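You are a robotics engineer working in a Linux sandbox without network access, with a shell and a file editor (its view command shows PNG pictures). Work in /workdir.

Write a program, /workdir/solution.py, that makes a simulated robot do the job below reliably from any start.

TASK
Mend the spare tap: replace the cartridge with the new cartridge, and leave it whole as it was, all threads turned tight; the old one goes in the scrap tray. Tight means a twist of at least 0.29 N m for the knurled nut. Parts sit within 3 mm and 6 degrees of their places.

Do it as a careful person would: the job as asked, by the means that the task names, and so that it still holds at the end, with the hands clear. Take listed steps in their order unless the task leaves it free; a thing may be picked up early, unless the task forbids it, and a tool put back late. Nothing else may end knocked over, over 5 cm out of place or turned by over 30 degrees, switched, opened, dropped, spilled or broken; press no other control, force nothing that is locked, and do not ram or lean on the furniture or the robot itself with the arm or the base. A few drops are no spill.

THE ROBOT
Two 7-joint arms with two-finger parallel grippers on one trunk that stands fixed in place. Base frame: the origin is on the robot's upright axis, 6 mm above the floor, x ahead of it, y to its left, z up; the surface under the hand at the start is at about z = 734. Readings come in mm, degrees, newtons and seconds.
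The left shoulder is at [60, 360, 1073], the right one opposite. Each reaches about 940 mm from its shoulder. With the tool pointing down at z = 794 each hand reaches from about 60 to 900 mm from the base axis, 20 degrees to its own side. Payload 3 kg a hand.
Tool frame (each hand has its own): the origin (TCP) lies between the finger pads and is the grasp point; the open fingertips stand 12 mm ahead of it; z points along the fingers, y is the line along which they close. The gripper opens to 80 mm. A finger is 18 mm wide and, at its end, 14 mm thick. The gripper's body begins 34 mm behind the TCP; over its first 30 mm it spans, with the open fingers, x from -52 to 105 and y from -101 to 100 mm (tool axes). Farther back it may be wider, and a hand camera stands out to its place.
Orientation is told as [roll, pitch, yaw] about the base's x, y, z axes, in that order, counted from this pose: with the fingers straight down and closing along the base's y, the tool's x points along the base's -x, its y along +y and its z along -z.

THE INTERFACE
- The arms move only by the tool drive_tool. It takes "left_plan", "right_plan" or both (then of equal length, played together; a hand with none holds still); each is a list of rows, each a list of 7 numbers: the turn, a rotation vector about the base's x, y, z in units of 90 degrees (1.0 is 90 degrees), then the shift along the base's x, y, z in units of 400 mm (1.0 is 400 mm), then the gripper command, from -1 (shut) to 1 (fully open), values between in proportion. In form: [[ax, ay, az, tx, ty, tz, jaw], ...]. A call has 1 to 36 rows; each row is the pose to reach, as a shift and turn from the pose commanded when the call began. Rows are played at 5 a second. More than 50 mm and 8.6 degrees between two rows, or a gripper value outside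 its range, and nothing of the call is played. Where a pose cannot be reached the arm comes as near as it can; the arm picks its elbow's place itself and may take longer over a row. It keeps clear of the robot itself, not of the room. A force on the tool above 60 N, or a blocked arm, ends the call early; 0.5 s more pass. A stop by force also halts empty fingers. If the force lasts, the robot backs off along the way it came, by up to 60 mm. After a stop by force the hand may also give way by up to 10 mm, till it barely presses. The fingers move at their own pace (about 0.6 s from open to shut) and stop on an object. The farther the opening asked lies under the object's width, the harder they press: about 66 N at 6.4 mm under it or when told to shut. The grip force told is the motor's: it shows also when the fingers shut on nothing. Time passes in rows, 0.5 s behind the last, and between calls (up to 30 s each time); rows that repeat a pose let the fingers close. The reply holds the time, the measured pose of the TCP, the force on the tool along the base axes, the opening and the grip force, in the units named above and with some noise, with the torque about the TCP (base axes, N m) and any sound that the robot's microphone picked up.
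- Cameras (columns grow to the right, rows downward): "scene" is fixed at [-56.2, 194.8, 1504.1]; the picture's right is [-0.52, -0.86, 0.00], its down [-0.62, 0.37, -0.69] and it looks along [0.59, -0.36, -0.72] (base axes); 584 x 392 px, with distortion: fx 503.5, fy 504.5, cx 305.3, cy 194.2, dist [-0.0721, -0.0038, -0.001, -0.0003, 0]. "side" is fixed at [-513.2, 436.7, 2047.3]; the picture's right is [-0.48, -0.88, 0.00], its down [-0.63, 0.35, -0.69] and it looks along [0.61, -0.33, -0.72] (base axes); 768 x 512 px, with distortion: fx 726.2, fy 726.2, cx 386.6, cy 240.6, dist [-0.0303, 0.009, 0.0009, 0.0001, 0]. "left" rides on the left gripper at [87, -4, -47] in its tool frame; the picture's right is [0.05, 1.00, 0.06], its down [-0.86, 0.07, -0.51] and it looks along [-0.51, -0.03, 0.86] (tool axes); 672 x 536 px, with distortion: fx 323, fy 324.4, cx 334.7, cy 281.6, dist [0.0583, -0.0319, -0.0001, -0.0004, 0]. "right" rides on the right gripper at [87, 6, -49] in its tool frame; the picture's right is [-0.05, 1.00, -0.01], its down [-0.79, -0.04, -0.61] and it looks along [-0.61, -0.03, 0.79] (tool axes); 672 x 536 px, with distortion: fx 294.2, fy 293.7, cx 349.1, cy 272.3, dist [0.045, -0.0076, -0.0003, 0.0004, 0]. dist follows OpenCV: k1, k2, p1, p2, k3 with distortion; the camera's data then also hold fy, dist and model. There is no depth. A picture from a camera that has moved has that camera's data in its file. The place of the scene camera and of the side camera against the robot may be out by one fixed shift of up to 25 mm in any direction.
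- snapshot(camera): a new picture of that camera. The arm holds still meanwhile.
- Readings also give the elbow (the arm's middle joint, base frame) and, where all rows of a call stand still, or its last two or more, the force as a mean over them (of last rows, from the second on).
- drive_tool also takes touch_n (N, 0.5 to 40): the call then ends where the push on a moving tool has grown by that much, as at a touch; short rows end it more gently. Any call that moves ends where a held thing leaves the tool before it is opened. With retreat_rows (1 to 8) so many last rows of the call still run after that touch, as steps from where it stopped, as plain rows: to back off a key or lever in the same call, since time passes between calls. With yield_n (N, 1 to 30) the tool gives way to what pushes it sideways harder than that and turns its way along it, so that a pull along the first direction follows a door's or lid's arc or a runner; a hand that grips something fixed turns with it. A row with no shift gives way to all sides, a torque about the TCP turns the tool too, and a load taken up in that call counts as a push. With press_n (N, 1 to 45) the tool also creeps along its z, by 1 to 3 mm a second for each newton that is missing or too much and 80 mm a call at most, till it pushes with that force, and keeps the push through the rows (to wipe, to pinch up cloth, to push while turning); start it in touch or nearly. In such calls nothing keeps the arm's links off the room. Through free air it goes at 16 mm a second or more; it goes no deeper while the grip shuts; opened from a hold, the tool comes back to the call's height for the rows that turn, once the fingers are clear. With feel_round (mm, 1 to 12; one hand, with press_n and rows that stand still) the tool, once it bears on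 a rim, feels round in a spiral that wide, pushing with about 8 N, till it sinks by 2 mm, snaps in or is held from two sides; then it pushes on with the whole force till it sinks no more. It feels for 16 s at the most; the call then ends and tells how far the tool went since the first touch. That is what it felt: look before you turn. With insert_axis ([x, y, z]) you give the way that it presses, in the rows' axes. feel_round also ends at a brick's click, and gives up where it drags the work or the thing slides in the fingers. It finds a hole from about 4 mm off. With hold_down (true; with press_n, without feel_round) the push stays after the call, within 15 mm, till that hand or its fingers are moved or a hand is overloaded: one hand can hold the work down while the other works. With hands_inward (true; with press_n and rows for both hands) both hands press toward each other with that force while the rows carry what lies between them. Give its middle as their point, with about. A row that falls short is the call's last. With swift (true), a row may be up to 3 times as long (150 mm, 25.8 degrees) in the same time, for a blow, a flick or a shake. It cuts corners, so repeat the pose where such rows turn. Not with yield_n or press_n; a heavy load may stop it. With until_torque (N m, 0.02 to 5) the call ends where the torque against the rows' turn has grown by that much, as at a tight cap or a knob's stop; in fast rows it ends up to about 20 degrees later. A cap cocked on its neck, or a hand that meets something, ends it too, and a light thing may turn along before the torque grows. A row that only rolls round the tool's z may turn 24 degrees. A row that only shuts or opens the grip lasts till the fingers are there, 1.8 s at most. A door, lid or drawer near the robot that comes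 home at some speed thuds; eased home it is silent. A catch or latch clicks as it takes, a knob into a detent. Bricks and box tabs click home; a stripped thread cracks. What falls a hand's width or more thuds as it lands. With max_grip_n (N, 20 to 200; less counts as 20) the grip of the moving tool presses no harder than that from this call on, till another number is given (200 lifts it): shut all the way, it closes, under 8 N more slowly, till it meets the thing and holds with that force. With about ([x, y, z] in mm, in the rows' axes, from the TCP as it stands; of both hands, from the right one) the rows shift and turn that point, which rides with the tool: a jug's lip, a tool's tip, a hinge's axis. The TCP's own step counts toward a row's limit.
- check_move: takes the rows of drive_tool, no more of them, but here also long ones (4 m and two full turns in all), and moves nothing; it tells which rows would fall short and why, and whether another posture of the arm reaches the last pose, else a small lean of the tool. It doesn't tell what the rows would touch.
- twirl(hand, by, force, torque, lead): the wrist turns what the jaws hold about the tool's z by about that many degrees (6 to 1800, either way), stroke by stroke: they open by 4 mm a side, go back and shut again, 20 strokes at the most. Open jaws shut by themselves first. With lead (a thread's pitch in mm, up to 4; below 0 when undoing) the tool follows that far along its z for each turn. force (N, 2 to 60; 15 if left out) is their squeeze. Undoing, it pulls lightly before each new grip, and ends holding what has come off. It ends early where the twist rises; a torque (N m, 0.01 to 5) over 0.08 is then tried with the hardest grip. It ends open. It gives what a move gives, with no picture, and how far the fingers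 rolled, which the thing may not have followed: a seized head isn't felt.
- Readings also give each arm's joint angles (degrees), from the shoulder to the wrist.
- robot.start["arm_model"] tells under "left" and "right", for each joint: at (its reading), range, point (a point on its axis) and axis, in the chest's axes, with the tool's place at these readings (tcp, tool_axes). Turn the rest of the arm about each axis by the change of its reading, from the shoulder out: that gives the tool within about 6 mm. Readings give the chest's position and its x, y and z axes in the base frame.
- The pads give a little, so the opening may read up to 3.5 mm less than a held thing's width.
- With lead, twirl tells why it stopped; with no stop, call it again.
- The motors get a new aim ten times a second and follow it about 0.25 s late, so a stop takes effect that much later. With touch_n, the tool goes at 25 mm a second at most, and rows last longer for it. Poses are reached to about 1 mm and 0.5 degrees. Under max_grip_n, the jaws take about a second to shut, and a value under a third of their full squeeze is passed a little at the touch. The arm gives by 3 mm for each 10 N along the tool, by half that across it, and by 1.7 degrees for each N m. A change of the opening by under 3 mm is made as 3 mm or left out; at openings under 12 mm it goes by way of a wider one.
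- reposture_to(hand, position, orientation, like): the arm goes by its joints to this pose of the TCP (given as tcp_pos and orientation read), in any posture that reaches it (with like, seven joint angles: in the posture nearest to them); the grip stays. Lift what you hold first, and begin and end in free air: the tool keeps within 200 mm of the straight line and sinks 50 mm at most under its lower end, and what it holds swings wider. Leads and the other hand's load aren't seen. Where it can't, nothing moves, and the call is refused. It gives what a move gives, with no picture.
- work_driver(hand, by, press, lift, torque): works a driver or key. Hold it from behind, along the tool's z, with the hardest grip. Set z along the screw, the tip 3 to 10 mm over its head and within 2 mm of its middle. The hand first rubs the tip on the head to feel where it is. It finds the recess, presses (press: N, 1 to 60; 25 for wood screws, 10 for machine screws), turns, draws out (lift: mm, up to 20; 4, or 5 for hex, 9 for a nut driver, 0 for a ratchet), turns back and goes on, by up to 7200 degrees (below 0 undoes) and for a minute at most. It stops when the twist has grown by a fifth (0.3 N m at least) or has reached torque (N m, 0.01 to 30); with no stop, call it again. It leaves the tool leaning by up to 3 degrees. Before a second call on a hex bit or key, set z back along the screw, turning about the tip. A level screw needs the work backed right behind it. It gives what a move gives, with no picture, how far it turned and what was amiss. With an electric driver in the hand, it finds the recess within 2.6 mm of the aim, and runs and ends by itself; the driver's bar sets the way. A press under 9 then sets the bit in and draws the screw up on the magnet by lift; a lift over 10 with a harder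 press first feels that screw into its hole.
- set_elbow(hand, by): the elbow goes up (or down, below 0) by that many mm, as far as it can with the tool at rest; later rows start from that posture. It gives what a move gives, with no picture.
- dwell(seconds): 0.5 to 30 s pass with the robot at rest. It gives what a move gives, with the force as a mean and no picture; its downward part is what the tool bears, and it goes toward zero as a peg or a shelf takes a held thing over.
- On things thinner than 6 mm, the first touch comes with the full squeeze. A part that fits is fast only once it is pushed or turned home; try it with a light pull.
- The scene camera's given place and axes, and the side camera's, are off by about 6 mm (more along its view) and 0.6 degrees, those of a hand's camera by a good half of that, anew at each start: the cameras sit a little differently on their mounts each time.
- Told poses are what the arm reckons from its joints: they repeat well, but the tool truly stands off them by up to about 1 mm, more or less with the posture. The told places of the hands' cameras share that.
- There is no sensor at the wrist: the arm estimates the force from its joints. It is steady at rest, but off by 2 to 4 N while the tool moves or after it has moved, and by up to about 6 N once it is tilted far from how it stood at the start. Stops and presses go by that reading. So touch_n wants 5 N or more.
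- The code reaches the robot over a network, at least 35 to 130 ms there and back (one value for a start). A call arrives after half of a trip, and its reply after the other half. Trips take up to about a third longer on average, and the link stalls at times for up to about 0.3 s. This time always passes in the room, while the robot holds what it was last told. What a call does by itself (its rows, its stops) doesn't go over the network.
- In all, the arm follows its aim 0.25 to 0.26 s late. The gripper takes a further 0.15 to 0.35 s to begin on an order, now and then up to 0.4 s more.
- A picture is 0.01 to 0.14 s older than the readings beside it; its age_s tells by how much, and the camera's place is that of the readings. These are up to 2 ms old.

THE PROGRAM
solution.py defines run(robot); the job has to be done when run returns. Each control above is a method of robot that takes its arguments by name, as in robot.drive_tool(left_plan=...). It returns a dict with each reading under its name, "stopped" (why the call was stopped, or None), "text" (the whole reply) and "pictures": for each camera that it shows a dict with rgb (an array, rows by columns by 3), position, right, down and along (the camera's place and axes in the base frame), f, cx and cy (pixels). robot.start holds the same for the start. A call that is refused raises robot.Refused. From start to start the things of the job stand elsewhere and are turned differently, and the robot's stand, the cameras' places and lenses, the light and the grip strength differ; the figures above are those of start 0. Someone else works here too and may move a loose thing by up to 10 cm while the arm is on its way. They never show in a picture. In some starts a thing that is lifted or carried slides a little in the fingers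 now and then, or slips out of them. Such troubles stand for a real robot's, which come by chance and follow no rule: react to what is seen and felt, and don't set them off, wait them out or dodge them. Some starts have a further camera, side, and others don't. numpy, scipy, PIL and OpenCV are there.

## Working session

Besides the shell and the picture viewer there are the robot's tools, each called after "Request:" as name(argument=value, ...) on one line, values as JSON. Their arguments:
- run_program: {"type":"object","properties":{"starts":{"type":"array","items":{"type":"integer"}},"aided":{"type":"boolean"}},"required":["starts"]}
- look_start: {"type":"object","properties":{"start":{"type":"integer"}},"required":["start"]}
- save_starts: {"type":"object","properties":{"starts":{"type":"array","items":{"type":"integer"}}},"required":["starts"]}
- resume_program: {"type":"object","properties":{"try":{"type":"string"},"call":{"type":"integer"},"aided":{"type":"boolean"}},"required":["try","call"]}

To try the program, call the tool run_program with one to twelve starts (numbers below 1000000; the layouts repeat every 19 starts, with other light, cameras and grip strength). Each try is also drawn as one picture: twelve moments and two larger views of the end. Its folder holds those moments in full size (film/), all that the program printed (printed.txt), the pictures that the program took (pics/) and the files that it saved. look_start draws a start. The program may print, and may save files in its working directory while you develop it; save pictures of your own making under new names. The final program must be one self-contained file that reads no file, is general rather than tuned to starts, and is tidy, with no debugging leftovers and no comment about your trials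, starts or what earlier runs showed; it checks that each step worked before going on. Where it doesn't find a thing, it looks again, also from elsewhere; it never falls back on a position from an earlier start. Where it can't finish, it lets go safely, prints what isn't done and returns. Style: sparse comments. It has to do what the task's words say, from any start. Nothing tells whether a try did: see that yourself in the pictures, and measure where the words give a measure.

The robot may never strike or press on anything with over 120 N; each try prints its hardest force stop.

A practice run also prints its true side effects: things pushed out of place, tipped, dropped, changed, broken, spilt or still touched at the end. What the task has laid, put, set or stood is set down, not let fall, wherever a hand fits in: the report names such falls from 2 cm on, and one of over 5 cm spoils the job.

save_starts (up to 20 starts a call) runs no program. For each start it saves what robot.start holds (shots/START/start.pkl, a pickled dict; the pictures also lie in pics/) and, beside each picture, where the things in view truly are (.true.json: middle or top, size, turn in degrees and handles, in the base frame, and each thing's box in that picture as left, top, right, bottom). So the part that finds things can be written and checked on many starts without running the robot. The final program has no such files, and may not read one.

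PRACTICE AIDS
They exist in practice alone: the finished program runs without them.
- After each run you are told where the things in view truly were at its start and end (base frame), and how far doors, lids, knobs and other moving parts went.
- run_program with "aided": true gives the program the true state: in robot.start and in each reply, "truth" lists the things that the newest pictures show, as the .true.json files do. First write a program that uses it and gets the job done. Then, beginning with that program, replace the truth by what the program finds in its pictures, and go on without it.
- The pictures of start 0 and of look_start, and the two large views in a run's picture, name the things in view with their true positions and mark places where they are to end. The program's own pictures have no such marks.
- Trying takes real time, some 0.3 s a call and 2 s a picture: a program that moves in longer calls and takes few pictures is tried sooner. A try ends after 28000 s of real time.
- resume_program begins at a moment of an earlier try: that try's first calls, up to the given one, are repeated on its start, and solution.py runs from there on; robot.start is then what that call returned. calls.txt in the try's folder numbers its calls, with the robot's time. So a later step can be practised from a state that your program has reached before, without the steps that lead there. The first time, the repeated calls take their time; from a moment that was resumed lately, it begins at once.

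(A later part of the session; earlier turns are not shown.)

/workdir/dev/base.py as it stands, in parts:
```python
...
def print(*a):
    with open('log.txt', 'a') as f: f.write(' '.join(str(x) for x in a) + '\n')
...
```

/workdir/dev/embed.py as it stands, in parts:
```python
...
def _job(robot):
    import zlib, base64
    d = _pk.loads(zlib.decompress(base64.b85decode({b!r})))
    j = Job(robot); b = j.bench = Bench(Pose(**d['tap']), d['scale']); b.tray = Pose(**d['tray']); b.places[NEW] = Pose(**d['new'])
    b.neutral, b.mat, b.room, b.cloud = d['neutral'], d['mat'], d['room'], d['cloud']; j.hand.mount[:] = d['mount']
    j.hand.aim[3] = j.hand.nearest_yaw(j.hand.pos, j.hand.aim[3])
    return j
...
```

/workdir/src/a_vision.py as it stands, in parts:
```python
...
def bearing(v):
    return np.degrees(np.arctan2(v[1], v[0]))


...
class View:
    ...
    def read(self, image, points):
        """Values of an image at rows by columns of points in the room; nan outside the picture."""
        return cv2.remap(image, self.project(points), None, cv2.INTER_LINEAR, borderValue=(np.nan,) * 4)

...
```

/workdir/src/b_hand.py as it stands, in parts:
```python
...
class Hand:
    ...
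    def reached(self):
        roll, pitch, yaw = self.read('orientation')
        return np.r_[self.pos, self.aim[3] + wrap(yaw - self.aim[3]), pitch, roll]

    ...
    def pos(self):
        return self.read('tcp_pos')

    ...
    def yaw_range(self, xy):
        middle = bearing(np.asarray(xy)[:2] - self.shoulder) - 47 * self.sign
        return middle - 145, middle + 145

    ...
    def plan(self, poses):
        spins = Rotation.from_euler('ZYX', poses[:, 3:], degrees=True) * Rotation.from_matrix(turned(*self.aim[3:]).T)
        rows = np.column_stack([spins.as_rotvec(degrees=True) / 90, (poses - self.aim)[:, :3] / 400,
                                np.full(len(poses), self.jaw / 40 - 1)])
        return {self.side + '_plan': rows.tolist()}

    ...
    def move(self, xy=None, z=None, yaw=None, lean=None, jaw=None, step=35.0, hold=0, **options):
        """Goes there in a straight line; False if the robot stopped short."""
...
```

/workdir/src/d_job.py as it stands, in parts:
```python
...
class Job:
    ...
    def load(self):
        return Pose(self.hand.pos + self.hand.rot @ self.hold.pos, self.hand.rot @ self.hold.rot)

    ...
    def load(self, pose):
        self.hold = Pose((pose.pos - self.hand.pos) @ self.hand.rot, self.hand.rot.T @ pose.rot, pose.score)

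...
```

```bash
cd /workdir && sed -n 300,580p src/d_job.py; cat dev/wrap.py; cat dev/build.sh; cat dev/t/lib2.py
```

```text
    def release(self):
        part, self.held = self.held, None
        self.hand.move(jaw=self.bench.gape(part), hold=4)
        if part in self.bench.places and self.hand.lean == PLUMB:
            self.shake_off(part)
        self.hand.back_off(45, step=12, hold=1)

    def shake_off(self, part):
        """Rocks the open hand if the part has followed a finger, till it stays behind."""
        hand, pose = self.hand, self.bench.places[part]
        for _ in range(4):
            seen = search(part.core or part.shape, self.bench.scale, [hand.look()], [pose], 14)
            drift = (seen.pos - pose.pos) @ hand.rot[:, 1]
            if seen.score < SEEN or abs(drift) < 3:
                return
            pose.pos = seen.pos
            for pitch in (14, -14, 0):
                hand.move(lean=(pitch, 0), hold=1)
            hand.move(hand.aim[:3] + 5 * np.sign(drift) * hand.rot[:, 1], hold=1)

    def set_down(self, floor):
        """Lowers the held part till it rests, and lets go."""
        hand = self.hand
        hand.move(z=floor + 20 - self.base(hand.rot)[2], step=10, hold=1)
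        self.measure_hold()
        for force in (6, 8, 10):
            touched = not hand.move(z=floor - 10 - self.base(hand.rot)[2], step=2.5, touch_n=force)
            if self.foot[2] < floor + 3:
                break
        if not touched or self.foot[2] > floor + 12:
            self.bench.room[apart(self.bench.mat, self.foot) < 40] = 0
            raise Mishap('it did not come to rest')
        self.bench.places[self.held] = self.load
        self.release()

    def park(self, lean=PLUMB):
        """Puts the held part down: the old cartridge in the tray, the others on the mat."""
        hand, bench = self.hand, self.bench
        hands = [hand] + [self.helper] * (self.held is OLD) + [self.fitter]
        for _ in range(4):
            for spot, yaw in bench.free_spots(hands, self.held, self.hold, lean):
                tcp = spot - self.base(turned(yaw, *lean))
                if hand.can_reach(tcp, yaw, lean):
                    break
            else:
                raise Mishap('there is no room to put it down')
            self.fly(tcp, yaw, tcp[2] + 50, lean)
            tray = bench.tray
            if bench.in_tray(spot) and lean == PLUMB:
                self.find_tray(self.tray_looks())
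            if apart(tray.pos, bench.tray.pos) < 8 and abs(hand.yaw - yaw) < 1:
                return self.set_down(spot[2])
        raise Mishap('the tray did not stay in its place')

    def shift(self, part):
        """Takes a part as it lies and puts it down in a better place, standing if the table leaves room for that."""
        bench, hands = self.bench, [self.fitter, self.helper]
        if part is OLD and self.fitter.spare_reach(bench.tray.pos) <= -12:
            hands.reverse()
        grasps = bench.leaning_grasps(part)
        for hand in hands:
            tried = []
            for _, grip, lean in grasps:
                yaw, *slant = Rotation.from_matrix(grip.rot).as_euler('ZYX', degrees=True)
                if (not hand.can_face(grip.pos, yaw) or hand.spare_reach(grip.place(200 * Z)) < 0
                        or any(abs(grip.rot - rot).max() < 0.15 for rot in tried)):
                    continue
                tried.append(grip.rot)
                yaw, start = hand.nearest_yaw(grip.pos, yaw), grip.place(55 * Z)
                self.use(hand)
                if hand.can_reach(grip.pos, yaw, slant) and hand.can_reach(start, yaw, slant):
                    self.fly(start, yaw, start[2], tuple(slant), bench.gape(part))
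                    self.grasp(part, bench.places[part], grip.pos, yaw)
                    hand.back_off(30, step=8)
                    return self.park(lean)
        raise Mishap('neither hand can get at it')

    def pick(self, part):
        bench = self.bench
        for _ in range(6):
            if self.find(part).tilt <= 6 and part is NEW:
                self.find_rib()
            yaw = bench.grip_yaw(self.hand, part)
            if yaw is not None:
                break
            self.shift(part)
        else:
            raise Mishap('it could not be stood up')
        pose, up = bench.places[part], bench.grip_height(part) * Z
        self.fly(pose.pos, yaw, (pose.pos + up)[2] + 45, jaw=bench.gape(part))
        pose = search(part.shape, bench.scale, [self.hand.look()], [pose], 10, spins=[Z] * bool(part.core))
        if pose.score < SEEN:
            raise Mishap('it was no longer there')
        turn = wrap(pose.yaw - yaw) * bool(part.core)
        turn = 90 * round(turn / 90) if part is NEW else turn
        self.grasp(part, Pose(pose.pos, turned(yaw + turn)), pose.pos + up, yaw)
        self.hand.back_off(30, step=10)

    # Working on the tap

    def strokes(self):
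        middle = np.mean(self.hand.yaw_range(self.bench.tap.pos))
        return middle - 120, middle + 120

    def regrip(self, z, yaw):
        self.hand.go(z=z)
        self.hand.go(jaw=NUT.width * self.bench.scale + 14, hold=3)
        self.hand.go(self.bench.tap.pos, z, yaw, hold=1)
        self.clamp(NUT)

    def unscrew(self):
        """Turns the nut back under a light pull till it lifts."""
        hand, axis = self.hand, self.bench.tap.pos
        low, high = self.strokes()
        for _ in range(10):
            start, slack = hand.pos[2], hand.aim[2]
            hand.go(axis, slack + 4.5)
            for yaw in np.linspace(low, high, 4)[1:]:
                lead = PITCH * (yaw - low) / 360
                hand.go(axis, slack + 4.5 + lead, yaw)
                if hand.pos[2] > start + lead + 2:
                    hand.move(z=slack + lead + 9, step=1.5, hold=1)
                    if hand.pos[2] > start + lead + 5:
                        return
            self.regrip(slack + lead, low)
        raise Mishap('it did not come loose')

    def take_off(self, part, pose):
        hand, bench = self.hand, self.bench
        yaw = self.strokes()[0] if part is NUT else wrap(pose.yaw)
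        self.grasp(part, pose, pose.pos + bench.grip_height(part) * Z, yaw)
        if part is NUT:
            self.unscrew()
        hand.go(z=hand.aim[2] + 28, step=2.5)
        hand.go(z=max(hand.aim[2], self.safe_height([hand.aim])), step=15, hold=1)
        self.measure_hold()

    def put_on(self):
        """Brings the held part over the tap and lowers it onto its seat."""
        hand, bench, part = self.hand, self.bench, self.held
        entry, seat = at(bench.tap.pos, bench.level(NECK_TOP if part is NEW else STEM_TOP)), bench.level(part.seat)

        def over(gap):
            yaw = self.strokes()[1] if part is NUT else hand.nearest_yaw(entry, bench.tap.yaw - self.hold.yaw)
            return entry + gap * Z - turned(yaw) @ self.hold.pos, yaw

        tcp, yaw = over(14)
        self.fly(tcp, yaw, tcp[2])
        self.measure_hold()
        tcp, yaw = over(6)
        hand.settle(tcp, yaw)
        nudges = ((0, 0, 0), (1, 0, 2.5), (-1, 0, -2.5), (0, 1, 0), (0, -1, 0), (2, 0, -2.5), (-2, 0, 2.5),
                  (0, 0, 5), (0, 0, -5))
        for ahead, aside, turn in nudges:
            hand.move(tcp + turned(yaw) @ (ahead, aside, 0), yaw=yaw + turn * bool(part.core))
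            hand.move(z=seat - self.hold.pos[2] - 9, step=3, touch_n=part.push)
            slack = {NUT: 7.0, RING: 2.5}.get(part, 5.0)
            if self.foot[2] > seat + slack or not self.gripping(part):
                self.measure_hold()
            if self.foot[2] < seat + slack:
                return
            hand.move(z=hand.aim[2] + 3)
        raise Mishap('it did not go on')

    def screw_on(self):
        """Runs the nut down, then turns it against its seat till the twist is well over what is asked."""
        hand = self.hand
        low, high = self.strokes()
        hand.move(z=hand.aim[2] - 2.5)
        for _ in range(9):
            if not hand.move(self.bench.tap.pos, hand.aim[2] - 1, low, until_torque=0.5):
                most = 0.0
                while hand.yaw > low - 10 and hand.move(yaw=hand.yaw - 1.2, hold=2):
                    most = max(most, hand.twist)
                    if most > 2.7 * TIGHT or (most > 1.7 * TIGHT and hand.twist < most - 0.05):
                        return most
            self.regrip(hand.pos[2], high)
        raise Mishap('it did not come tight')

    def press(self, part):
        """Pushes a loosely set part home with the fingertips."""
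        hand, seat = self.hand, self.bench.seat(part)
        top = seat.pos[2] + part.height * self.bench.scale + FINGERTIPS
        hand.settle(at(seat.pos, hand.aim[2]), hand.yaw, jaw=20 if part is DOME else 0)
        hand.go(hold=4)
        hand.go(z=top + 10, step=8, hold=1)
        rest = hand.push
        for depth in range(3, 36, 3):
            if not hand.move(z=top - depth, step=2, hold=1) or 'snap' in hand.sounds or hand.push - rest > 47:
                break
        hand.move(z=top + 25, step=5)
        hand.go(jaw=self.bench.gape(part))

    def sits_home(self, part):
        pose = self.on_tap(part)
        if pose is None:
            return False
        slack = 0.9 if part in (DOME, HANDLE) and 'snap' not in self.hand.sounds else 1.8
        return pose.pos[2] - self.seats[OLD if part is NEW else part] < slack

    # The steps

    def remove(self, part):
        if part not in self.bench.places:
            pose = self.on_tap(part)
            if pose is None:
                self.find(part)
            else:
                self.seats.setdefault(part, pose.pos[2])
                self.take_off(part, pose)
                self.park()

    def scrap(self, part):
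        for _ in range(5):
            pose = self.find(part)
            self.find_tray(self.tray_looks())
            if self.bench.in_tray(pose.place(part.middle), 36):
                return
            self.shift(part)
        raise Mishap('it is not in the tray')

    def fit(self, part):
        self.remove(part)
        self.pick(part)
        self.hand.sounds = ''
        self.put_on()
        if part is NUT:
            print(f'The nut is tightened with {self.screw_on():.2f} N m.')
        self.release()
        if (part in (DOME, HANDLE) and 'snap' not in self.hand.sounds) or (part is NEW and not self.sits_home(part)):
            self.press(part)
        if not self.sits_home(part):
            raise Mishap('it does not sit in its place')

    def recover(self):
        """Empties the hand and draws it back."""
        hand, part = self.hand, self.held
        if not (part and self.gripping(part)):
            self.held = None
            hand.move(jaw=max(hand.jaw, hand.opening + 15), hold=3)
            hand.back_off(40, step=10)
        elif apart(self.foot, self.bench.tap.pos) < 12 and self.foot[2] < self.bench.stack(part)[:, 2].max() - 4:
            self.release()
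        else:
            self.park(hand.lean)

    def persist(self, words, step, *args):
        for attempt in range(6):
            try:
                if attempt:
                    self.recover()
                return step(*args)
            except Mishap as mishap:
                print(f'Trying to {words}: {mishap}.')
        raise Stuck(f'could not {words}')

    def steps(self):
        return [('find the tap, the tray and the new cartridge', self.survey),
                *((f'take off the {part.name}', self.remove, part) for part in (HANDLE, DOME, NUT, RING, OLD)),
                ('put the old cartridge in the scrap tray', self.scrap, OLD),
                *((f'fit the {part.name}', self.fit, part) for part in (NEW, RING, NUT, DOME, HANDLE)),
                ('see that the old cartridge is still in the tray', self.scrap, OLD)]


def run(robot):
    job = Job(robot)
    steps = job.steps()
    try:
        while steps:
            job.persist(*steps[0])
            del steps[0]
        print('The tap is mended.')
    except (Stuck, robot.Refused) as trouble:
        print(f'Stopped: {trouble}. Not done: {"; ".join(step[0] for step in steps)}.')
        with suppress(Mishap, robot.Refused):
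            job.recover()
    with suppress(Mishap, robot.Refused):
        job.hand.stow()


# ---- dev instrumentation (not part of the final program)
import pickle as _pk, sys as _sys, traceback as _tb, time as _time
_NAMES = {'mixer handle': 'handle', 'cover dome': 'dome', 'knurled nut': 'nut', 'thrust ring': 'ring', 'cartridge': 'old', 'new cartridge': 'new', 'scrap tray': 'tray', 'spare tap leaflet': 'leaflet'}
def _log(*a):
    with open('log.txt', 'a') as f: f.write(' '.join(str(x) for x in a) + '\n')
def _fmt(x):
    if isinstance(x, Pose):
        tilt = np.degrees(np.arccos(np.clip(x.rot[2, 2], -1, 1)))
        return f"<{np.round(x.pos, 1).tolist()} y{wrap(x.yaw):.1f}" + (f" t{tilt:.0f}" if tilt > 1.5 else '') + f" s{x.score:.2f}>"
    if isinstance(x, Part): return x.name
    if isinstance(x, Hand): return x.side
    if isinstance(x, np.ndarray): return str(np.round(x, 1).tolist()) if x.size < 7 else f'arr{x.shape}'
    if isinstance(x, (float, np.floating)): return f'{x:.2f}'
    if isinstance(x, (list, tuple)): return '[' + ' '.join(_fmt(y) for y in x[:4]) + ']'
    if isinstance(x, (View, Shape, Job)): return ''
    return str(x)[:40]
def _where():
    out, f = [], _sys._getframe(2)
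    while f:
        if isinstance(f.f_locals.get('self'), Job) and not f.f_code.co_name.startswith(('_', '<')): out.append(f.f_code.co_name)
        f = f.f_back
    out = [n for n in out if n not in ('fly', 'look_at', 'look_round')]
    return out[0] if out else '-'
class _Robot:
    def __init__(s, robot):
        s.r, s.start, s.Refused, s.n, s.truth, s.last = robot, robot.start, robot.Refused, 0, {}, robot.start
        s.note(robot.start)
    def note(s, r):
        ch = []
        for t in r.get('truth') or []:
            n = _NAMES.get(t['name'])
            if n:
                o = s.truth.get(n)
                if o is None or (o['centre'], o['yaw'], o['tilt']) != (t['centre'], t['yaw'], t['tilt']):
                    ch.append(f"{n}:{[int(v) for v in t['centre']]} y{wrap(t['yaw'] + 90):.0f} t{t['tilt']}")
                s.truth[n] = t
        return ch
    def __getattr__(s, name):
        def call(**kw):
            s.n += 1
            l = getattr(s.r, name)(**kw)
            if name == 'check_move': return l
            s.last = l
            extra = [x.replace('the force on the tool changed by as much as was asked', 'TOUCH').split('; the comm')[0][:110] for x in l['text'].split('\n') if not x.startswith(('time', 'left_', 'right_', 'chest', 'left joints', 'right joints'))]
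            for h in ('left', 'right'):
                if h + '_plan' in kw or kw.get('hand') == h:
                    _log(f"{s.n} {h[0]} {_where()} t={l['time']} p={l[h+'_tcp_pos']} o={l[h+'_orientation']} F={l[h+'_wrist_force']} Tz={l[h+'_ft_torque'][2]} w={l[h+'_opening']} g={l[h+'_grasp_force']:.0f}".replace(', ', ','), *extra, *s.note(l))
            return l
        return call
    def snapshot(s, camera):
        s.n += 1
        r = s.r.snapshot(camera=camera)
        w = _where()
        _log(s.n, 'look', w, *s.note(r))
        q = dict(r['pictures'][camera]); rgb = q.pop('rgb')
        q.update(truth=dict(s.truth), tcp=s.last.get(camera + '_tcp_pos'), ori=s.last.get(camera + '_orientation'), side=camera, png=cv2.imencode('.png', np.ascontiguousarray(rgb[..., ::-1]))[1])
        _pk.dump(q, open(f'{s.n:03d}_{w}.pkl', 'wb'))
        return r
def _trace(owner, name):
    fn = owner[name] if isinstance(owner, dict) else getattr(owner, name)
    def traced(*a, **k):
        try: r = fn(*a, **k)
        except Exception as e:
            if not getattr(e, 'told', 0):
                e.told = 1; _log('  !!', name, *map(_fmt, a), repr(e)); print('!!', _R[0].n, name, *map(_fmt, a), repr(e))
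            raise
        j = a[0] if a and isinstance(a[0], Job) else None
        more = ''
        if name == 'measure_hold': more = _fmt(j.held) + _fmt(j.hold)
        b = j and j.bench
        if name == 'find_tap' and r: more = f'{_fmt(b.tap)} scale {b.scale:.3f} mount {np.round(j.hand.mount, 2)}'
        if name == 'on_tap' and r: more = f'dz {r.pos[2] - b.level(a[1].seat):.1f}'
        if name == 'map_table':
            _pk.dump({k: (dict(pos=v.pos, rot=v.rot) if isinstance(v, Pose) else v) for k, v in dict(tap=b.tap, tray=b.tray, new=b.places.get(NEW), scale=b.scale, mount=j.hand.mount, neutral=b.neutral, mat=b.mat, room=b.room, cloud=b.cloud).items()}, open('state.pk', 'wb'))
        _log('  >', name, *map(_fmt, a), '=', _fmt(r) if r is not None else '', more)
        return r
    if isinstance(owner, dict): owner[name] = traced
    else: setattr(owner, name, traced)
for _n in _TRACE_JOB:
    if hasattr(Job, _n): _trace(Job, _n)
for _n in _TRACE_TOP:
    if _n in globals(): _trace(globals(), _n)
_run, _R = run, []
def run(robot):
    _R.append(_Robot(robot))
    try: _run(_R[0])
    except Exception:
        print(_tb.format_exc()[-500:])
    print('calls', _R[0].n, 't', _R[0].last['time'], 'cpu', round(_time.process_time()))
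#!/bin/bash
# build.sh [extra files] : dev build with logging;  build.sh final : the tidy program alone
cd /workdir
if [ "$1" = final ]; then cat src/[a-z]_*.py > solution.py; else
( cat src/[a-z]_*.py; echo; echo "_TRACE_JOB='find_tap map_table measure_hold on_tap take_off set_down find_standing find pick put_on screw_on scrap fit park hunt inspect shift press recover remove'.split()
_TRACE_TOP='table_height likely_handles see_tray rib_contrast changed_spots'.split()"; cat dev/wrap.py "$@" ) > solution.py; fi
python3 -c "import ast;ast.parse(open('solution.py').read())" && wc -l solution.py
import sys, glob, pickle, re, time
exec(''.join(open(f).read() for f in sorted(glob.glob('/workdir/src/[a-z]_*.py'))))
_s = open('/workdir/dev/t/lib.py').read(); exec(_s[_s.index('def load'):])
def bench_of(run):
    d = pickle.load(open(run + '/state.pk', 'rb'))
    b = Bench(Pose(**d['tap']), d['scale']); b.tray = Pose(**d['tray']); b.places[NEW] = Pose(**d['new'])
    b.neutral, b.mat, b.room, b.cloud, b.mount = d['neutral'], d['mat'], d['room'], d['cloud'], d['mount']
    return b
class FakeRobot:
    start = {f'{s}_{k}': v for s in ('left', 'right') for k, v in dict(tcp_pos=[500, 0, 900], orientation=[0, 0, 0], opening=80).items()}
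PARTS = dict(handle=HANDLE, dome=DOME, nut=NUT, ring=RING, old=OLD, new=NEW)
```

```bash
cd /workdir && ls runs | tail -14; cat dev/t/lib.py | sed -n '/def load/,$p'; cat runs/020_start23/printed.txt | head -40; awk '$1>=190 && $1<=240 || /^  /' runs/020_start23/log.txt | awk 'BEGIN{p=0} /^190 /{p=1} /^241 /{p=0} p' | cut -c1-230 | head -90
```

```text
018_start14
019_start14
020_start15
020_start16
020_start17
020_start18
020_start19
020_start20
020_start21
020_start22
020_start23
020_start24
020_start25
020_start26
def load(f, mount):
    d = pickle.load(open(f, 'rb')); d['rgb'] = cv2.imdecode(d['png'], 1)[..., ::-1]
    v = View(d, mount); v.d = d; v.name = f
    return v
NAMES={'handle':'mixer handle','dome':'cover dome','nut':'knurled nut','ring':'thrust ring','new':'new cartridge','old':'cartridge'}
def true(v,name,s):
    t=v.d['truth'][NAMES[name]]; off={'handle':33,'new':1.5,'old':1.5}.get(name,0)*s
    return Pose(at(t['centre'],t['foot_top_z'][0])+off*heading(t['yaw']+90),turned(t['yaw']+90))
def draw(v,shape,s,pose,r=60,out=240):
    P,_=shape.outline((v.eye-pose.pos)@pose.rot/s); px=v.project(pose.pos+s*P@pose.rot.T); c=(px.max(0)+px.min(0))/2; r=max(np.ptp(px,axis=0))*.6
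    k=out/(2*r); M=np.array([[1/k,0,c[0]-r],[0,1/k,c[1]-r]])
    im=cv2.warpAffine(v.rgb[...,::-1],M,(out,out),flags=cv2.WARP_INVERSE_MAP|cv2.INTER_CUBIC)
    im=cv2.convertScaleAbs(im,alpha=min(3,110/max(im.mean(),1)))
    for p in (px-c+r)*k: cv2.circle(im,(int(round(p[0])),int(round(p[1]))),0,(0,255,0),-1)
    return im[::-1,::-1].copy()
def tile(ims,cols,f):
    ims=ims+[0*ims[0]]*(-len(ims)%cols)
    cv2.imwrite(f,np.vstack([np.hstack(ims[i:i+cols]) for i in range(0,len(ims),cols)]))
!! 206 find  old cartridge Mishap('it was not found')
Trying to take off the old cartridge: it was not found.
!! 235 park  Mishap('there is no room to put it down')
Trying to take off the old cartridge: there is no room to put it down.
!! 252 park  [0.00 0.00] Mishap('there is no room to put it down')
Trying to take off the old cartridge: there is no room to put it down.
!! 269 park  [0.00 0.00] Mishap('there is no room to put it down')
Trying to take off the old cartridge: there is no room to put it down.
!! 286 park  [0.00 0.00] Mishap('there is no room to put it down')
Trying to take off the old cartridge: there is no room to put it down.
!! 303 park  [0.00 0.00] Mishap('there is no room to put it down')
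Trying to take off the old cartridge: there is no room to put it down.
Stopped: could not take off the old cartridge. Not done: take off the old cartridge; put the old cartridge in the scrap tray; fit the new cartridge; fit the ring; fit the nut; fit the dome; fit the handle; see that the old cartridge is still in the tray.
!! 320 park  [0.00 0.00] Mishap('there is no room to put it down')
calls 322 t 412.7 cpu 39
190 look inspect
191 l inspect t=340.3 p=[558.4,65.9,924.4] o=[-0.3,0.3,-77.6] F=[0.0,2.3,-0.6] Tz=-0.17 w=79.4 g=0
192 look inspect
193 l inspect t=344.3 p=[558.3,65.6,923.9] o=[-0.3,0.2,162.5] F=[2.2,0.1,2.0] Tz=-0.09 w=79.4 g=0
194 look inspect
  > inspect  old cartridge [558.7, 65.6, 763.2] = <[596.7, 64.9, 756.1] y143.9 t90 s0.08> 
195 l inspect t=348.5 p=[570.7,20.6,923.3] o=[-0.4,0.1,159.4] F=[1.9,2.4,1.4] Tz=-0.05 w=79.4 g=0
196 look inspect
197 l inspect t=352.5 p=[570.6,21.1,923.8] o=[-0.2,-0.1,-80.6] F=[-0.5,0.7,-0.5] Tz=-0.11 w=79.4 g=0
198 look inspect
199 l inspect t=356.5 p=[570.7,20.3,923.5] o=[-0.3,0.3,39.4] F=[0.4,-0.2,0.7] Tz=0.02 w=79.4 g=0
200 look inspect
  > inspect  old cartridge [570.7, 20.6, 763.2] = <[565.8, 42.7, 756.1] y-71.1 t90 s0.06> 
201 l inspect t=361.1 p=[402.9,86.5,923.8] o=[-0.4,0.0,34.1] F=[1.4,0.0,0.1] Tz=-0.14 w=79.4 g=0
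202 look inspect
203 l inspect t=365.1 p=[402.5,87.0,923.7] o=[-0.5,0.2,-85.8] F=[0.4,3.0,1.3] Tz=-0.12 w=79.4 g=0
204 look inspect
205 l inspect t=369.1 p=[402.5,86.8,923.3] o=[-0.2,0.2,154.1] F=[1.5,2.2,-0.2] Tz=0.09 w=79.4 g=0
206 look inspect
  > inspect  old cartridge [402.7, 86.6, 763.2] = <[415.9, 84.5, 756.1] y107.9 t90 s0.12> 
  > hunt  old cartridge = <[415.9, 84.5, 756.1] y107.9 t90 s0.12> 
  !! find  old cartridge Mishap('it was not found')
207 l recover t=373.3 p=[402.9,86.9,923.5] o=[-0.2,0.2,154.2] F=[0.6,0.4,-0.7] Tz=-0.03 w=79.4 g=0
208 l recover t=374.7 p=[402.4,87.2,964.1] o=[-0.2,0.2,154.2] F=[0.3,0.1,1.6] Tz=-0.12 w=79.4 g=0
  > recover  =  
209 l on_tap t=379.6 p=[467.7,33.3,931.8] o=[-0.1,0.4,-41.9] F=[-0.1,0.9,1.8] Tz=-0.16 w=79.4 g=0
210 l on_tap t=381.2 p=[483.9,20.5,923.9] o=[-0.4,0.3,-2.9] F=[1.7,0.6,1.3] Tz=-0.11 w=79.4 g=0
211 l on_tap t=382.2 p=[483.8,20.7,914.7] o=[-0.4,0.2,-3.2] F=[0.4,1.9,-0.9] Tz=0.06 w=79.4 g=0
212 look on_tap
  > on_tap  old cartridge = <[483.7, 20.6, 804.5] y-3.0 s0.28> dz -0.1
213 l grasp t=385.0 p=[483.7,20.7,914.7] o=[-0.4,0.2,-3.2] F=[0.3,1.7,-0.9] Tz=0.08 w=31.6 g=0
214 l grasp t=387.6 p=[483.5,21.1,868.2] o=[-0.4,0.2,-3.2] F=[-0.3,1.7,2.3] Tz=0.02 w=31.6 g=0
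215 l clamp t=389.7 p=[483.6,21.2,868.1] o=[-0.4,0.2,-3.2] F=[0.0,1.8,2.5] Tz=0.03 w=8.7 g=51 old:[482, 21, 842] y-3 t1
216 l take_off t=392.7 p=[483.7,21.2,896.3] o=[-0.4,0.2,-3.2] F=[0.5,2.2,-1.1] Tz=0.0 w=8.7 g=52 old:[482, 21, 870] y-3 t0
217 l take_off t=393.8 p=[483.5,20.9,905.2] o=[-0.4,0.3,-3.2] F=[0.3,1.5,-1.1] Tz=-0.31 w=8.7 g=51 old:[482, 21, 879] y-3 t0
218 look measure_hold
  > measure_hold  =  old cartridge<[1.0, 0.6, -63.5] y0.8 s0.29>
  > take_off  old cartridge <[483.7, 20.6, 804.5] y-3.0 s0.28> =  
  !! park  Mishap('there is no room to put it down')
  !! park  [0.00 0.00] Mishap('there is no room to put it down')
  !! park  [0.00 0.00] Mishap('there is no room to put it down')
  !! park  [0.00 0.00] Mishap('there is no room to put it down')
  !! park  [0.00 0.00] Mishap('there is no room to put it down')
  !! park  [0.00 0.00] Mishap('there is no room to put it down')
```

```bash
cd /workdir && grep -n -E "^  |heard" runs/020_start23/log.txt | cut -c1-220 | head -44; awk '$1>=140 && $1<=178' runs/020_start23/log.txt | cut -c1-250
```

```text
12:  > table_height arr(1773, 3) = 746.93 
13:  > likely_handles [   ] [542.4, 64.9, 746.9] = [<[482.1, 20.6, 866.4] y0.0 s0.50> <[723.4, -184.3, 864.4] y0.0 s0.13> <[557.5, -119.9, 871.6] y0.0 s0.11> <[722.1, -319.3, 859.1] y0.0 s0.10>] 
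35:  > find_tap  [482.1, 20.6, 866.4] = True <[483.7, 20.6, 739.2] y-3.0 s0.00> scale 0.968 mount [ 0.85 -1.1   3.75 -0.06 -0.09 -0.07]
45:  > see_tray [   ] [483.7, 20.6, 739.2] 450 [4.699999809265137, 0.10000000149011612, -0.10000000149011612] = <[501.0, -141.2, 739.2] y4.0 s0.55> 
46:  > map_table  [   ] =  
50:  > on_tap  handle = <[483.7, 20.6, 863.8] y-3.0 s0.42> dz 0.2
54:48 l take_off t=94.8 p=[483.6,21.1,909.1] o=[0.0,-0.2,-2.7] F=[1.0,1.4,-0.6] Tz=-0.07 w=39.1 g=51 heard: pop handle:[452, 23, 907] y-3 t0
57:  > measure_hold  =  handle<[-0.6, 0.1, -17.1] y-0.2 s0.39>
58:  > take_off  handle <[483.7, 20.6, 863.8] y-3.0 s0.42> =  
63:  > measure_hold  =  handle<[-0.6, 0.1, -17.1] y-0.2 s0.39>
68:  > set_down  739.20 =  
69:  > park  =  
70:  > remove  handle =  
75:  > on_tap  dome = <[483.7, 20.6, 816.1] y-3.0 s0.37> dz -0.1
79:67 l take_off t=124.0 p=[483.4,21.1,880.1] o=[-0.1,0.0,-3.3] F=[-0.8,1.3,1.6] Tz=0.02 w=50.8 g=51 heard: pop dome:[483, 21, 867] y-3 t0
82:  > measure_hold  =  dome<[-1.2, 0.3, -35.5] y0.3 s0.48>
83:  > take_off  dome <[483.7, 20.6, 816.1] y-3.0 s0.37> =  
88:  > measure_hold  =  dome<[-0.9, 0.3, -35.3] y0.3 s0.54>
93:  > set_down  739.20 =  
94:  > park  =  
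95:  > remove  dome =  
100:  > on_tap  nut = <[483.7, 20.6, 818.8] y-3.0 s0.54> dz -0.2
150:  > measure_hold  =  nut<[-1.0, 0.1, -28.6] y-157.0 s0.59>
151:  > take_off  nut <[483.7, 20.6, 818.8] y-3.0 s0.54> =  
156:  > measure_hold  =  nut<[-1.1, 0.1, -29.0] y-157.0 s0.63>
161:  > set_down  739.20 =  
162:  > park  =  
163:  > remove  nut =  
168:  > on_tap  ring = <[483.7, 20.6, 841.5] y-3.0 s0.30> dz -0.3
177:  > measure_hold  =  ring<[-1.6, 0.4, -12.8] y0.2 s0.56>
178:  > take_off  ring <[483.7, 20.6, 841.5] y-3.0 s0.30> =  
183:  > measure_hold  =  ring<[-1.1, 0.4, -12.7] y0.2 s0.64>
188:  > set_down  739.20 =  
189:  > park  =  
190:  > remove  ring =  
203:  > on_tap  old cartridge =  
213:  > changed_spots [   ] [   ] [483.7, 20.6, 763.2] [arr(80, 3) arr(100, 3) arr(96, 3) arr(100, 3)] = arr(4, 3) 
220:  > inspect  old cartridge [543.7, -30.4, 763.2] = <[526.1, -41.4, 753.6] y85.6 t90 s0.11> 
227:  > inspect  old cartridge [558.7, 65.6, 763.2] = <[596.7, 64.9, 756.1] y143.9 t90 s0.08> 
234:  > inspect  old cartridge [570.7, 20.6, 763.2] = <[565.8, 42.7, 756.1] y-71.1 t90 s0.06> 
241:  > inspect  old cartridge [402.7, 86.6, 763.2] = <[415.9, 84.5, 756.1] y107.9 t90 s0.12> 
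242:  > hunt  old cartridge = <[415.9, 84.5, 756.1] y107.9 t90 s0.12> 
243:  !! find  old cartridge Mishap('it was not found')
246:  > recover  =  
140 l release t=265.8 p=[589.2,80.3,812.9] o=[0.0,-0.1,-13.2] F=[0.1,0.9,0.9] Tz=-0.08 w=67.3 g=0
141 l on_tap t=267.4 p=[589.5,80.4,923.2] o=[0.0,-0.1,-13.2] F=[0.9,0.4,-0.4] Tz=-0.06 w=67.3 g=0
142 l on_tap t=269.0 p=[482.8,20.8,923.7] o=[0.0,-0.2,-3.2] F=[0.5,1.8,1.4] Tz=0.0 w=67.3 g=0
143 l on_tap t=270.0 p=[483.1,20.5,903.2] o=[0.0,0.0,-3.2] F=[1.4,1.9,2.5] Tz=0.02 w=67.3 g=0
144 look on_tap
145 l grasp t=271.6 p=[483.1,20.5,903.3] o=[0.0,0.0,-3.2] F=[1.4,1.9,2.5] Tz=0.0 w=54.2 g=0
146 l grasp t=272.7 p=[484.3,20.5,903.0] o=[0.0,0.0,-3.2] F=[1.5,2.6,2.1] Tz=0.0 w=54.2 g=0
147 l grasp t=273.7 p=[483.0,20.3,903.1] o=[0.0,0.0,-2.7] F=[0.1,1.9,1.3] Tz=-0.12 w=54.2 g=0
148 l grasp t=276.3 p=[484.0,21.0,854.8] o=[0.0,0.0,-2.7] F=[-0.9,1.2,1.5] Tz=0.08 w=54.2 g=0
149 l clamp t=279.6 p=[484.0,21.0,854.9] o=[0.0,0.0,-3.2] F=[-0.1,0.8,2.1] Tz=0.07 w=32.5 g=30
150 l take_off t=282.6 p=[483.8,21.1,882.4] o=[0.0,0.0,-3.2] F=[0.0,1.5,-1.4] Tz=-0.18 w=32.5 g=31 ring:[483, 21, 873] y-3 t0
151 l take_off t=283.8 p=[484.2,21.1,906.4] o=[0.0,0.0,-3.2] F=[-0.9,-0.5,-0.8] Tz=-0.08 w=32.5 g=31 ring:[484, 21, 897] y-3 t0
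152 look measure_hold
154 l park t=287.1 p=[464.2,161.8,905.6] o=[0.3,-0.2,1.4] F=[-1.4,1.7,2.6] Tz=-0.02 w=32.5 g=30 ring:[464, 162, 896] y2 t0
155 l park t=288.9 p=[464.1,162.2,801.6] o=[0.3,-0.2,1.4] F=[0.8,2.0,1.2] Tz=-0.14 w=32.5 g=31 ring:[464, 162, 792] y2 t0
156 l set_down t=290.3 p=[463.8,161.5,771.8] o=[0.3,-0.2,1.3] F=[-0.4,1.2,0.0] Tz=-0.02 w=32.5 g=30 ring:[463, 162, 762] y2 t0
157 look measure_hold
158 l set_down t=293.5 p=[464.5,161.6,752.7] o=[0.3,-0.2,1.4] F=[-2.2,1.5,3.8] Tz=-0.02 w=32.5 g=30 stopped in row 11 (left hand): TOUCH ring:[464, 162, 743] y2 t0
159 l release t=295.1 p=[464.5,161.7,752.7] o=[-0.2,-0.1,1.4] F=[0.1,0.7,0.5] Tz=-0.08 w=54.6 g=0 ring:[465, 162, 743] y2 t0
160 look shake_off
161 l release t=297.0 p=[464.1,162.0,797.5] o=[-0.2,-0.1,1.4] F=[0.6,2.4,0.4] Tz=-0.03 w=54.6 g=0
162 l on_tap t=298.8 p=[464.1,161.9,923.8] o=[-0.2,-0.1,1.3] F=[0.1,-1.3,0.8] Tz=-0.03 w=54.6 g=0
163 l on_tap t=300.3 p=[483.7,20.6,923.8] o=[-0.2,0.3,-3.1] F=[1.7,2.5,1.8] Tz=-0.06 w=54.6 g=0
164 l on_tap t=301.3 p=[483.7,20.4,915.3] o=[-0.4,0.2,-3.1] F=[-0.5,1.5,1.5] Tz=0.05 w=54.6 g=0
165 look on_tap
166 l on_tap t=302.3 p=[483.4,20.7,923.5] o=[-0.4,0.3,-3.1] F=[-1.4,1.1,1.7] Tz=-0.12 w=54.6 g=0
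167 l on_tap t=304.4 p=[483.0,20.6,923.6] o=[-0.2,-0.1,-53.3] F=[0.0,1.6,0.8] Tz=-0.08 w=54.6 g=0
168 l on_tap t=305.4 p=[483.8,20.5,914.4] o=[-0.1,-0.1,-53.0] F=[-0.3,1.1,3.2] Tz=-0.04 w=54.6 g=0
169 look on_tap
170 l on_tap t=306.4 p=[483.5,20.7,923.8] o=[-0.2,-0.1,-53.1] F=[-0.9,0.0,-0.2] Tz=-0.14 w=54.6 g=0
171 l on_tap t=309.5 p=[483.5,20.9,923.6] o=[-0.1,-0.1,37.0] F=[1.3,0.7,2.7] Tz=0.05 w=54.6 g=0
172 l on_tap t=310.6 p=[483.7,20.8,914.8] o=[-0.2,-0.2,36.9] F=[0.1,-1.4,1.1] Tz=0.05 w=54.6 g=0
173 look on_tap
174 l overview t=312.2 p=[483.7,20.9,1038.8] o=[-0.1,-0.1,36.9] F=[0.8,3.3,1.4] Tz=-0.03 w=79.4 g=0
175 l overview t=313.2 p=[483.9,21.0,1039.6] o=[-0.1,-0.1,34.1] F=[-0.7,1.1,0.7] Tz=-0.08 w=79.4 g=0
176 look overview
177 l overview t=316.2 p=[483.8,21.0,1039.3] o=[-0.2,0.0,-45.8] F=[0.0,1.4,0.3] Tz=-0.05 w=79.4 g=0
178 look overview
```

```bash
cd /workdir && cat dev/mont.py; R=runs/020_start23; python3 dev/mont.py my/m.png 3 0.7 - $R/165_on_tap.pkl $R/169_on_tap.pkl $R/173_on_tap.pkl $R/212_on_tap.pkl $R/176_overview.pkl $R/178_overview.pkl; awk '$1>=218 && $1<=222' $R/calls.txt | cut -c1-400; sed -n 218,223p $R/calls.txt | cut -c1-400; ls $R | head -5; ls $R/*.png
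```

```text
#!/usr/bin/env python3
"""mont.py out cols scale [crop l,t,r,b | -] [rot] files..."""
import sys, pickle, numpy as np, cv2
out, cols, sc, crop = sys.argv[1], int(sys.argv[2]), float(sys.argv[3]), sys.argv[4]
fs = sys.argv[5:]
flip = fs[0] == 'rot'
if flip: fs = fs[1:]
ims = []
for f in fs:
    if f.endswith('pkl'):
        d = pickle.load(open(f, 'rb'))
        im = cv2.imdecode(d['png'], 1) if 'png' in d else d['rgb'][..., ::-1]
    else: im = cv2.imread(f)
    if crop != '-':
        l, t, r, b = map(int, crop.split(',')); im = im[t:b, l:r]
    if flip: im = im[::-1, ::-1]
    im = cv2.resize(np.ascontiguousarray(im), None, fx=sc, fy=sc, interpolation=cv2.INTER_CUBIC if sc > 1 else cv2.INTER_AREA)
    cv2.putText(im, '/'.join(f.split('/')[-2:])[:-4][-28:], (3, 12), 0, 0.4, (0, 255, 255), 1)
    ims.append(im)
h = max(i.shape[0] for i in ims); w = max(i.shape[1] for i in ims)
W = np.zeros((h * ((len(ims) + cols - 1) // cols), w * cols, 3), np.uint8)
for i, im in enumerate(ims): W[i // cols * h:i // cols * h + im.shape[0], i % cols * w:i % cols * w + im.shape[1]] = im
cv2.imwrite(out, W)
218 393.9 s snapshot
219 394.3 s check_move
220 394.4 s check_move
221 394.6 s check_move
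222 394.7 s check_move
218 393.9 s snapshot
219 394.3 s check_move
220 394.4 s check_move
221 394.6 s check_move
222 394.7 s check_move
223 394.8 s check_move
005_sweeps.pkl
007_sweeps.pkl
009_sweeps.pkl
011_sweeps.pkl
013_find_tap.pkl
runs/020_start23/film.png
```

View /workdir/my/m.png

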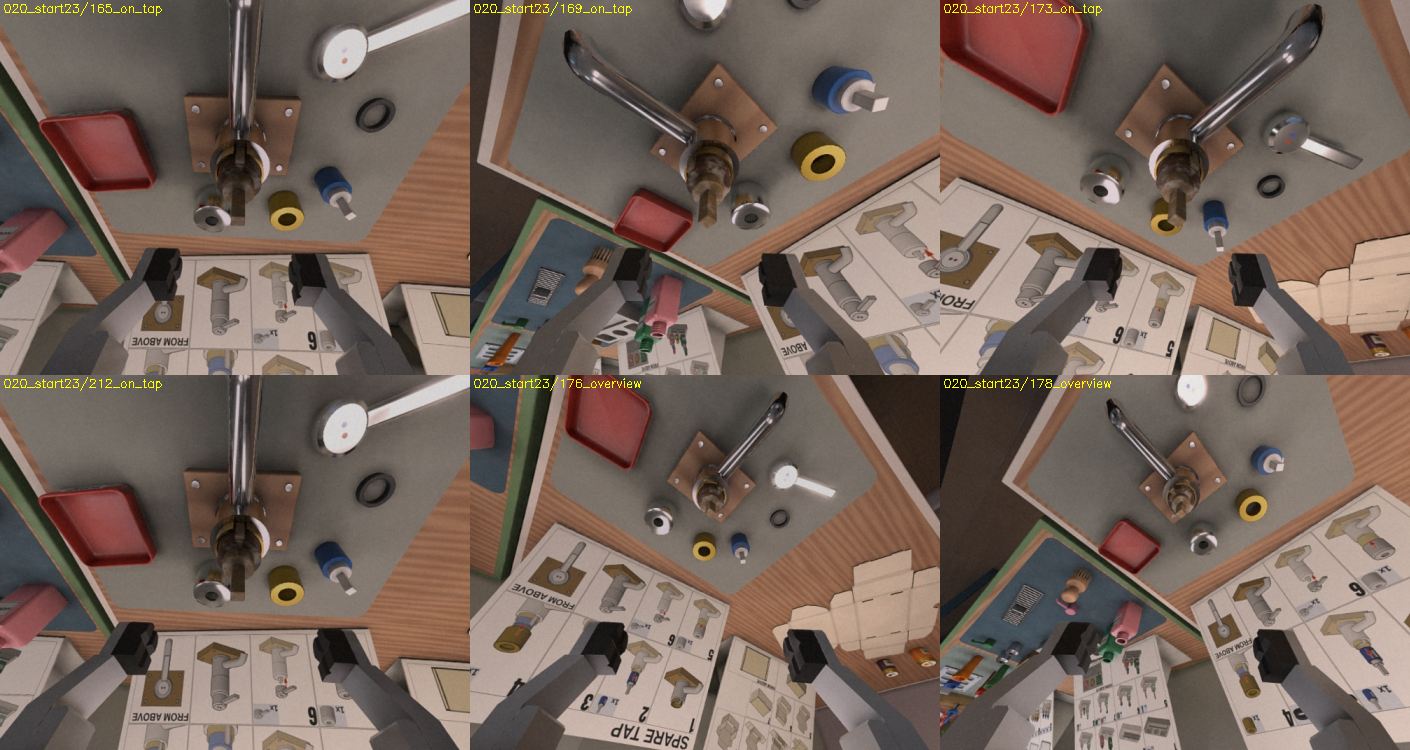

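```bash
cd /workdir && cat dev/embed.py; cat dev/x.py | head -30; python3 dev/embed.py runs/020_start23 > /tmp/st.py
cat > dev/x.py <<'EOF'
def _run(robot):
    job = _job(robot)
    hand = job.hand
    print(hand.reached, hand.read('joint angles'))
    for yaw in (-3, -40, -80):
        goal = np.r_[501, -141, 810, yaw, 0, 0]
        above = np.r_[501, -141, 960, yaw, 0, 0]
        poses = np.vstack([np.linspace(hand.aim, above, 9)[1:], goal])
        print(robot.check_move(**hand.plan(poses))['text'])
EOF
dev/build.sh /tmp/st.py dev/x.py
```

```text
"""embed.py run : prints code for _job(robot), a Job with that run's survey restored"""
import sys, zlib, base64
b = base64.b85encode(zlib.compress(open(sys.argv[1] + '/state.pk', 'rb').read())).decode()
print(f'''
def _job(robot):
    import zlib, base64
    d = _pk.loads(zlib.decompress(base64.b85decode({b!r})))
    j = Job(robot); b = j.bench = Bench(Pose(**d['tap']), d['scale']); b.tray = Pose(**d['tray']); b.places[NEW] = Pose(**d['new'])
    b.neutral, b.mat, b.room, b.cloud = d['neutral'], d['mat'], d['room'], d['cloud']; j.hand.mount[:] = d['mount']
    j.hand.aim[3] = j.hand.nearest_yaw(j.hand.pos, j.hand.aim[3])
    return j
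''')
def _run(robot):
    j = _job(robot); h = j.hand; h.jaw = 0
    j.held, j.hold = RING, Pose(np.array([0.3, -0.2, -12.9]), np.eye(3))
    j.bench.places[RING] = j.load
    j.release()
    for k in range(3):
        p = j.bench.places[RING]; p = j.bench.places[RING] = search(RING.shape, j.bench.scale, [h.look()], [p], 14)
        j.grasp(RING, p, p.pos + 13.3 * Z, h.yaw)
        j.set_down(j.bench.level(0))
1442 solution.py
```

Request:
resume_program(try="020_start23", call=218, aided=true)

```text
start 23: the program ran to its end; ended at 394 s after 3 calls; force stops 0; side effects: mx worn is still touched; picture: runs/021_start23/film.png
truly, at the start (base frame, mm): new cartridge middle [545.0, 134.0, 776.0], turned 140.0 degrees; cover dome middle [484.0, 20.0, 839.0], turned -93.0 degrees; mixer handle middle [452.0, 22.0, 879.0], turned -93.0 degrees; scrap top [502.0, -143.0, 743.0], turned -86.0 degrees; scrap tray middle [502.0, -143.0, 751.0], turned -86.0 degrees; palm brush middle [475.0, -293.0, 776.0], turned -131.0 degrees; pink soap bottle middle [624.0, -304.0, 788.0], turned -88.0 degrees; cream gift box right lid wing middle [605.0, 420.0, 740.0], turned to 0.0 degrees (shut 90.0, open 0.0); cream gift box right back ear middle [523.0, 448.0, 740.0], turned to 0.0 degrees (shut 90.0, open 0.0)
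truly, at the end (base frame, mm): new cartridge middle [545.0, 134.0, 776.0], turned 140.0 degrees; thrust ring middle [465.0, 162.0, 743.0], turned -88.0 degrees; knurled nut middle [590.0, 80.0, 756.0], turned -20.0 degrees; cover dome middle [581.0, -19.0, 762.0], turned -74.0 degrees; mixer handle middle [399.0, 137.0, 755.0], turned -161.0 degrees; cartridge middle [482.0, 21.0, 879.0], turned -93.0 degrees; scrap top [502.0, -143.0, 743.0], turned -86.0 degrees; scrap tray middle [502.0, -143.0, 751.0], turned -86.0 degrees; spare tap leaflet middle [810.0, 36.0, 871.0], turned -88.0 degrees; palm brush middle [475.0, -293.0, 776.0], turned -131.0 degrees; pink soap bottle middle [624.0, -304.0, 788.0], turned -88.0 degrees; drip grid middle [417.0, -519.0, 749.0], turned -88.0 degrees
truly, parts that move: cream gift box right lid wing turns from 90 (shut) to 0 (open) degrees: 0 at the start, 0 to 0 on the way, 0 at the end; cream gift box right back ear turns from 90 (shut) to 0 (open) degrees: 0 at the start, 0 to 0 on the way, 0 at the end; cream gift box right inner wall turns from 90 (shut) to 0 (open) degrees: 0 at the start, 0 to 0 on the way, 0 at the end; cream gift box right wall top turns from 90 (shut) to 0 (open) degrees: 0 at the start, 0 to 0 on the way, 0 at the end; cream gift box right outer wall turns from 90 (shut) to 0 (open) degrees: -0 at the start, -0 to -0 on the way, -0 at the end; cream gift box right front ear turns from 90 (shut) to 0 (open) degrees: -0 at the start, -0 to -0 on the way, -0 at the end; cream gift box tuck flap turns from 90 (shut) to 0 (open) degrees: -0 at the start, -0 to -0 on the way, -0 at the end; cream gift box lid turns from 90 (shut) to 0 (open) degrees: -0 at the start, -0 to -0 on the way, -0 at the end
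[ 4.837e+02  2.090e+01  9.055e+02 -3.200e+00  3.000e-01 -4.000e-01] [ 151.2  -35.  -111.   125.8  -44.    49.5   65. ]
left hand would fall short: row 6, 7, 8, 9 (row 6: joint 1 at its end (1 is at the shoulder); short by 4.0 mm and 0.0 degrees; another posture of the arm reaches the last pose)
left hand would fall short: row 6, 7, 8, 9 (row 6: joint 1 at its end (1 is at the shoulder); short by 3.0 mm and 1.0 degrees; another posture of the arm reaches the last pose)
left hand would fall short: row 7, 8, 9 (row 7: joint 1 at its end (1 is at the shoulder); short by 24.0 mm and 11.0 degrees; another posture of the arm reaches the last pose)
calls 3 t 393.9 cpu 0
```

```bash
cd /workdir && python3 - <<'EOF'
import pickle
d=pickle.load(open('shots/23/start.pkl','rb'))
for j in d['arm_model']['left']['joints'] if 'joints' in d['arm_model']['left'] else [d['arm_model']['left']]: print(j)
EOF
sed -i "s/ w={l\[h+'_opening'\]}/ j={[round(a) for a in l[h+'_joint angles']]} w={l[h+'_opening']}/" dev/wrap.py
cat > dev/x.py <<'EOF'
def _run(robot):
    job = _job(robot)
    hand = job.hand; hand.jaw = 0
    def show(t): print(t, hand.reached.round(0), hand.read('joint angles').round(0), hand.read('elbow').round(0), hand.reply['time'])
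    hand.move(z=1080); show('up')
    hand.reply = robot.set_elbow(hand='left', by=200); show('elbow'); print(hand.reply['text'][:200])
    like = hand.read('joint angles'); like[[0, 1, 2, 4]] = -bearing(hand.pos[:2] - hand.shoulder), 0, 0, 0
    hand.reply = robot.reposture_to(hand='left', position=hand.aim[:3].tolist(), orientation=hand.aim[:2:-1].tolist(), like=like.tolist()); show('repost'); print(hand.reply['text'][:200])
    hand.aim = hand.reached
    for xy in ((484, 21), (544, -30), (558, 65), (570, 20), (402, 86), (484, 21), (501, -141), (484, 21)):
        low, high = hand.yaw_range(xy)
        yaws = np.linspace(low + 25, high - 25, 3)
        order = 1 if abs(yaws[0] - hand.yaw) < abs(yaws[-1] - hand.yaw) else -1
        for yaw in yaws[::order]:
            hand.move(xy, 1000, yaw, hold=1); show('look')
EOF
dev/build.sh /tmp/st.py dev/x.py
```

```text
{'at': [5.33, -3.23, 0.14, 112.17, 0.0, 71.08, 5.45], 'range': [[-164.0, 164.0], [-99.0, 99.0], [-164.0, 164.0], [6.0, 174.0], [-164.0, 164.0], [-33.0, 179.0], [-209.0, 119.0]], 'point': [[60.0, 360.0, 0.0], [60.0, 360.0, 0.0], [42.3, 361.7, 315.5], [124.3, 353.8, 320.1], [512.5, 316.6, 273.5], [512.5, 316.6, 273.5], [600.0, 308.2, 166.5]], 'axis': [[0.0, 0.0, -1.0], [0.0929, 0.9957, 0.0], [0.056, -0.0052, -0.9984], [0.0955, 0.9954, 0.0001], [-0.9415, 0.0902, 0.3246], [0.0955, 0.9954, 0.0001], [0.0004, -0.0002, 1.0]], 'slides': [False, False, False, False, False, False, False], 'tcp': [600.0, 308.2, 66.5], 'tool_axes': [[-1.0, 0.0005, 0.0004], [0.0005, 1.0, 0.0002], [-0.0004, 0.0002, -1.0]]}
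1448 solution.py
```

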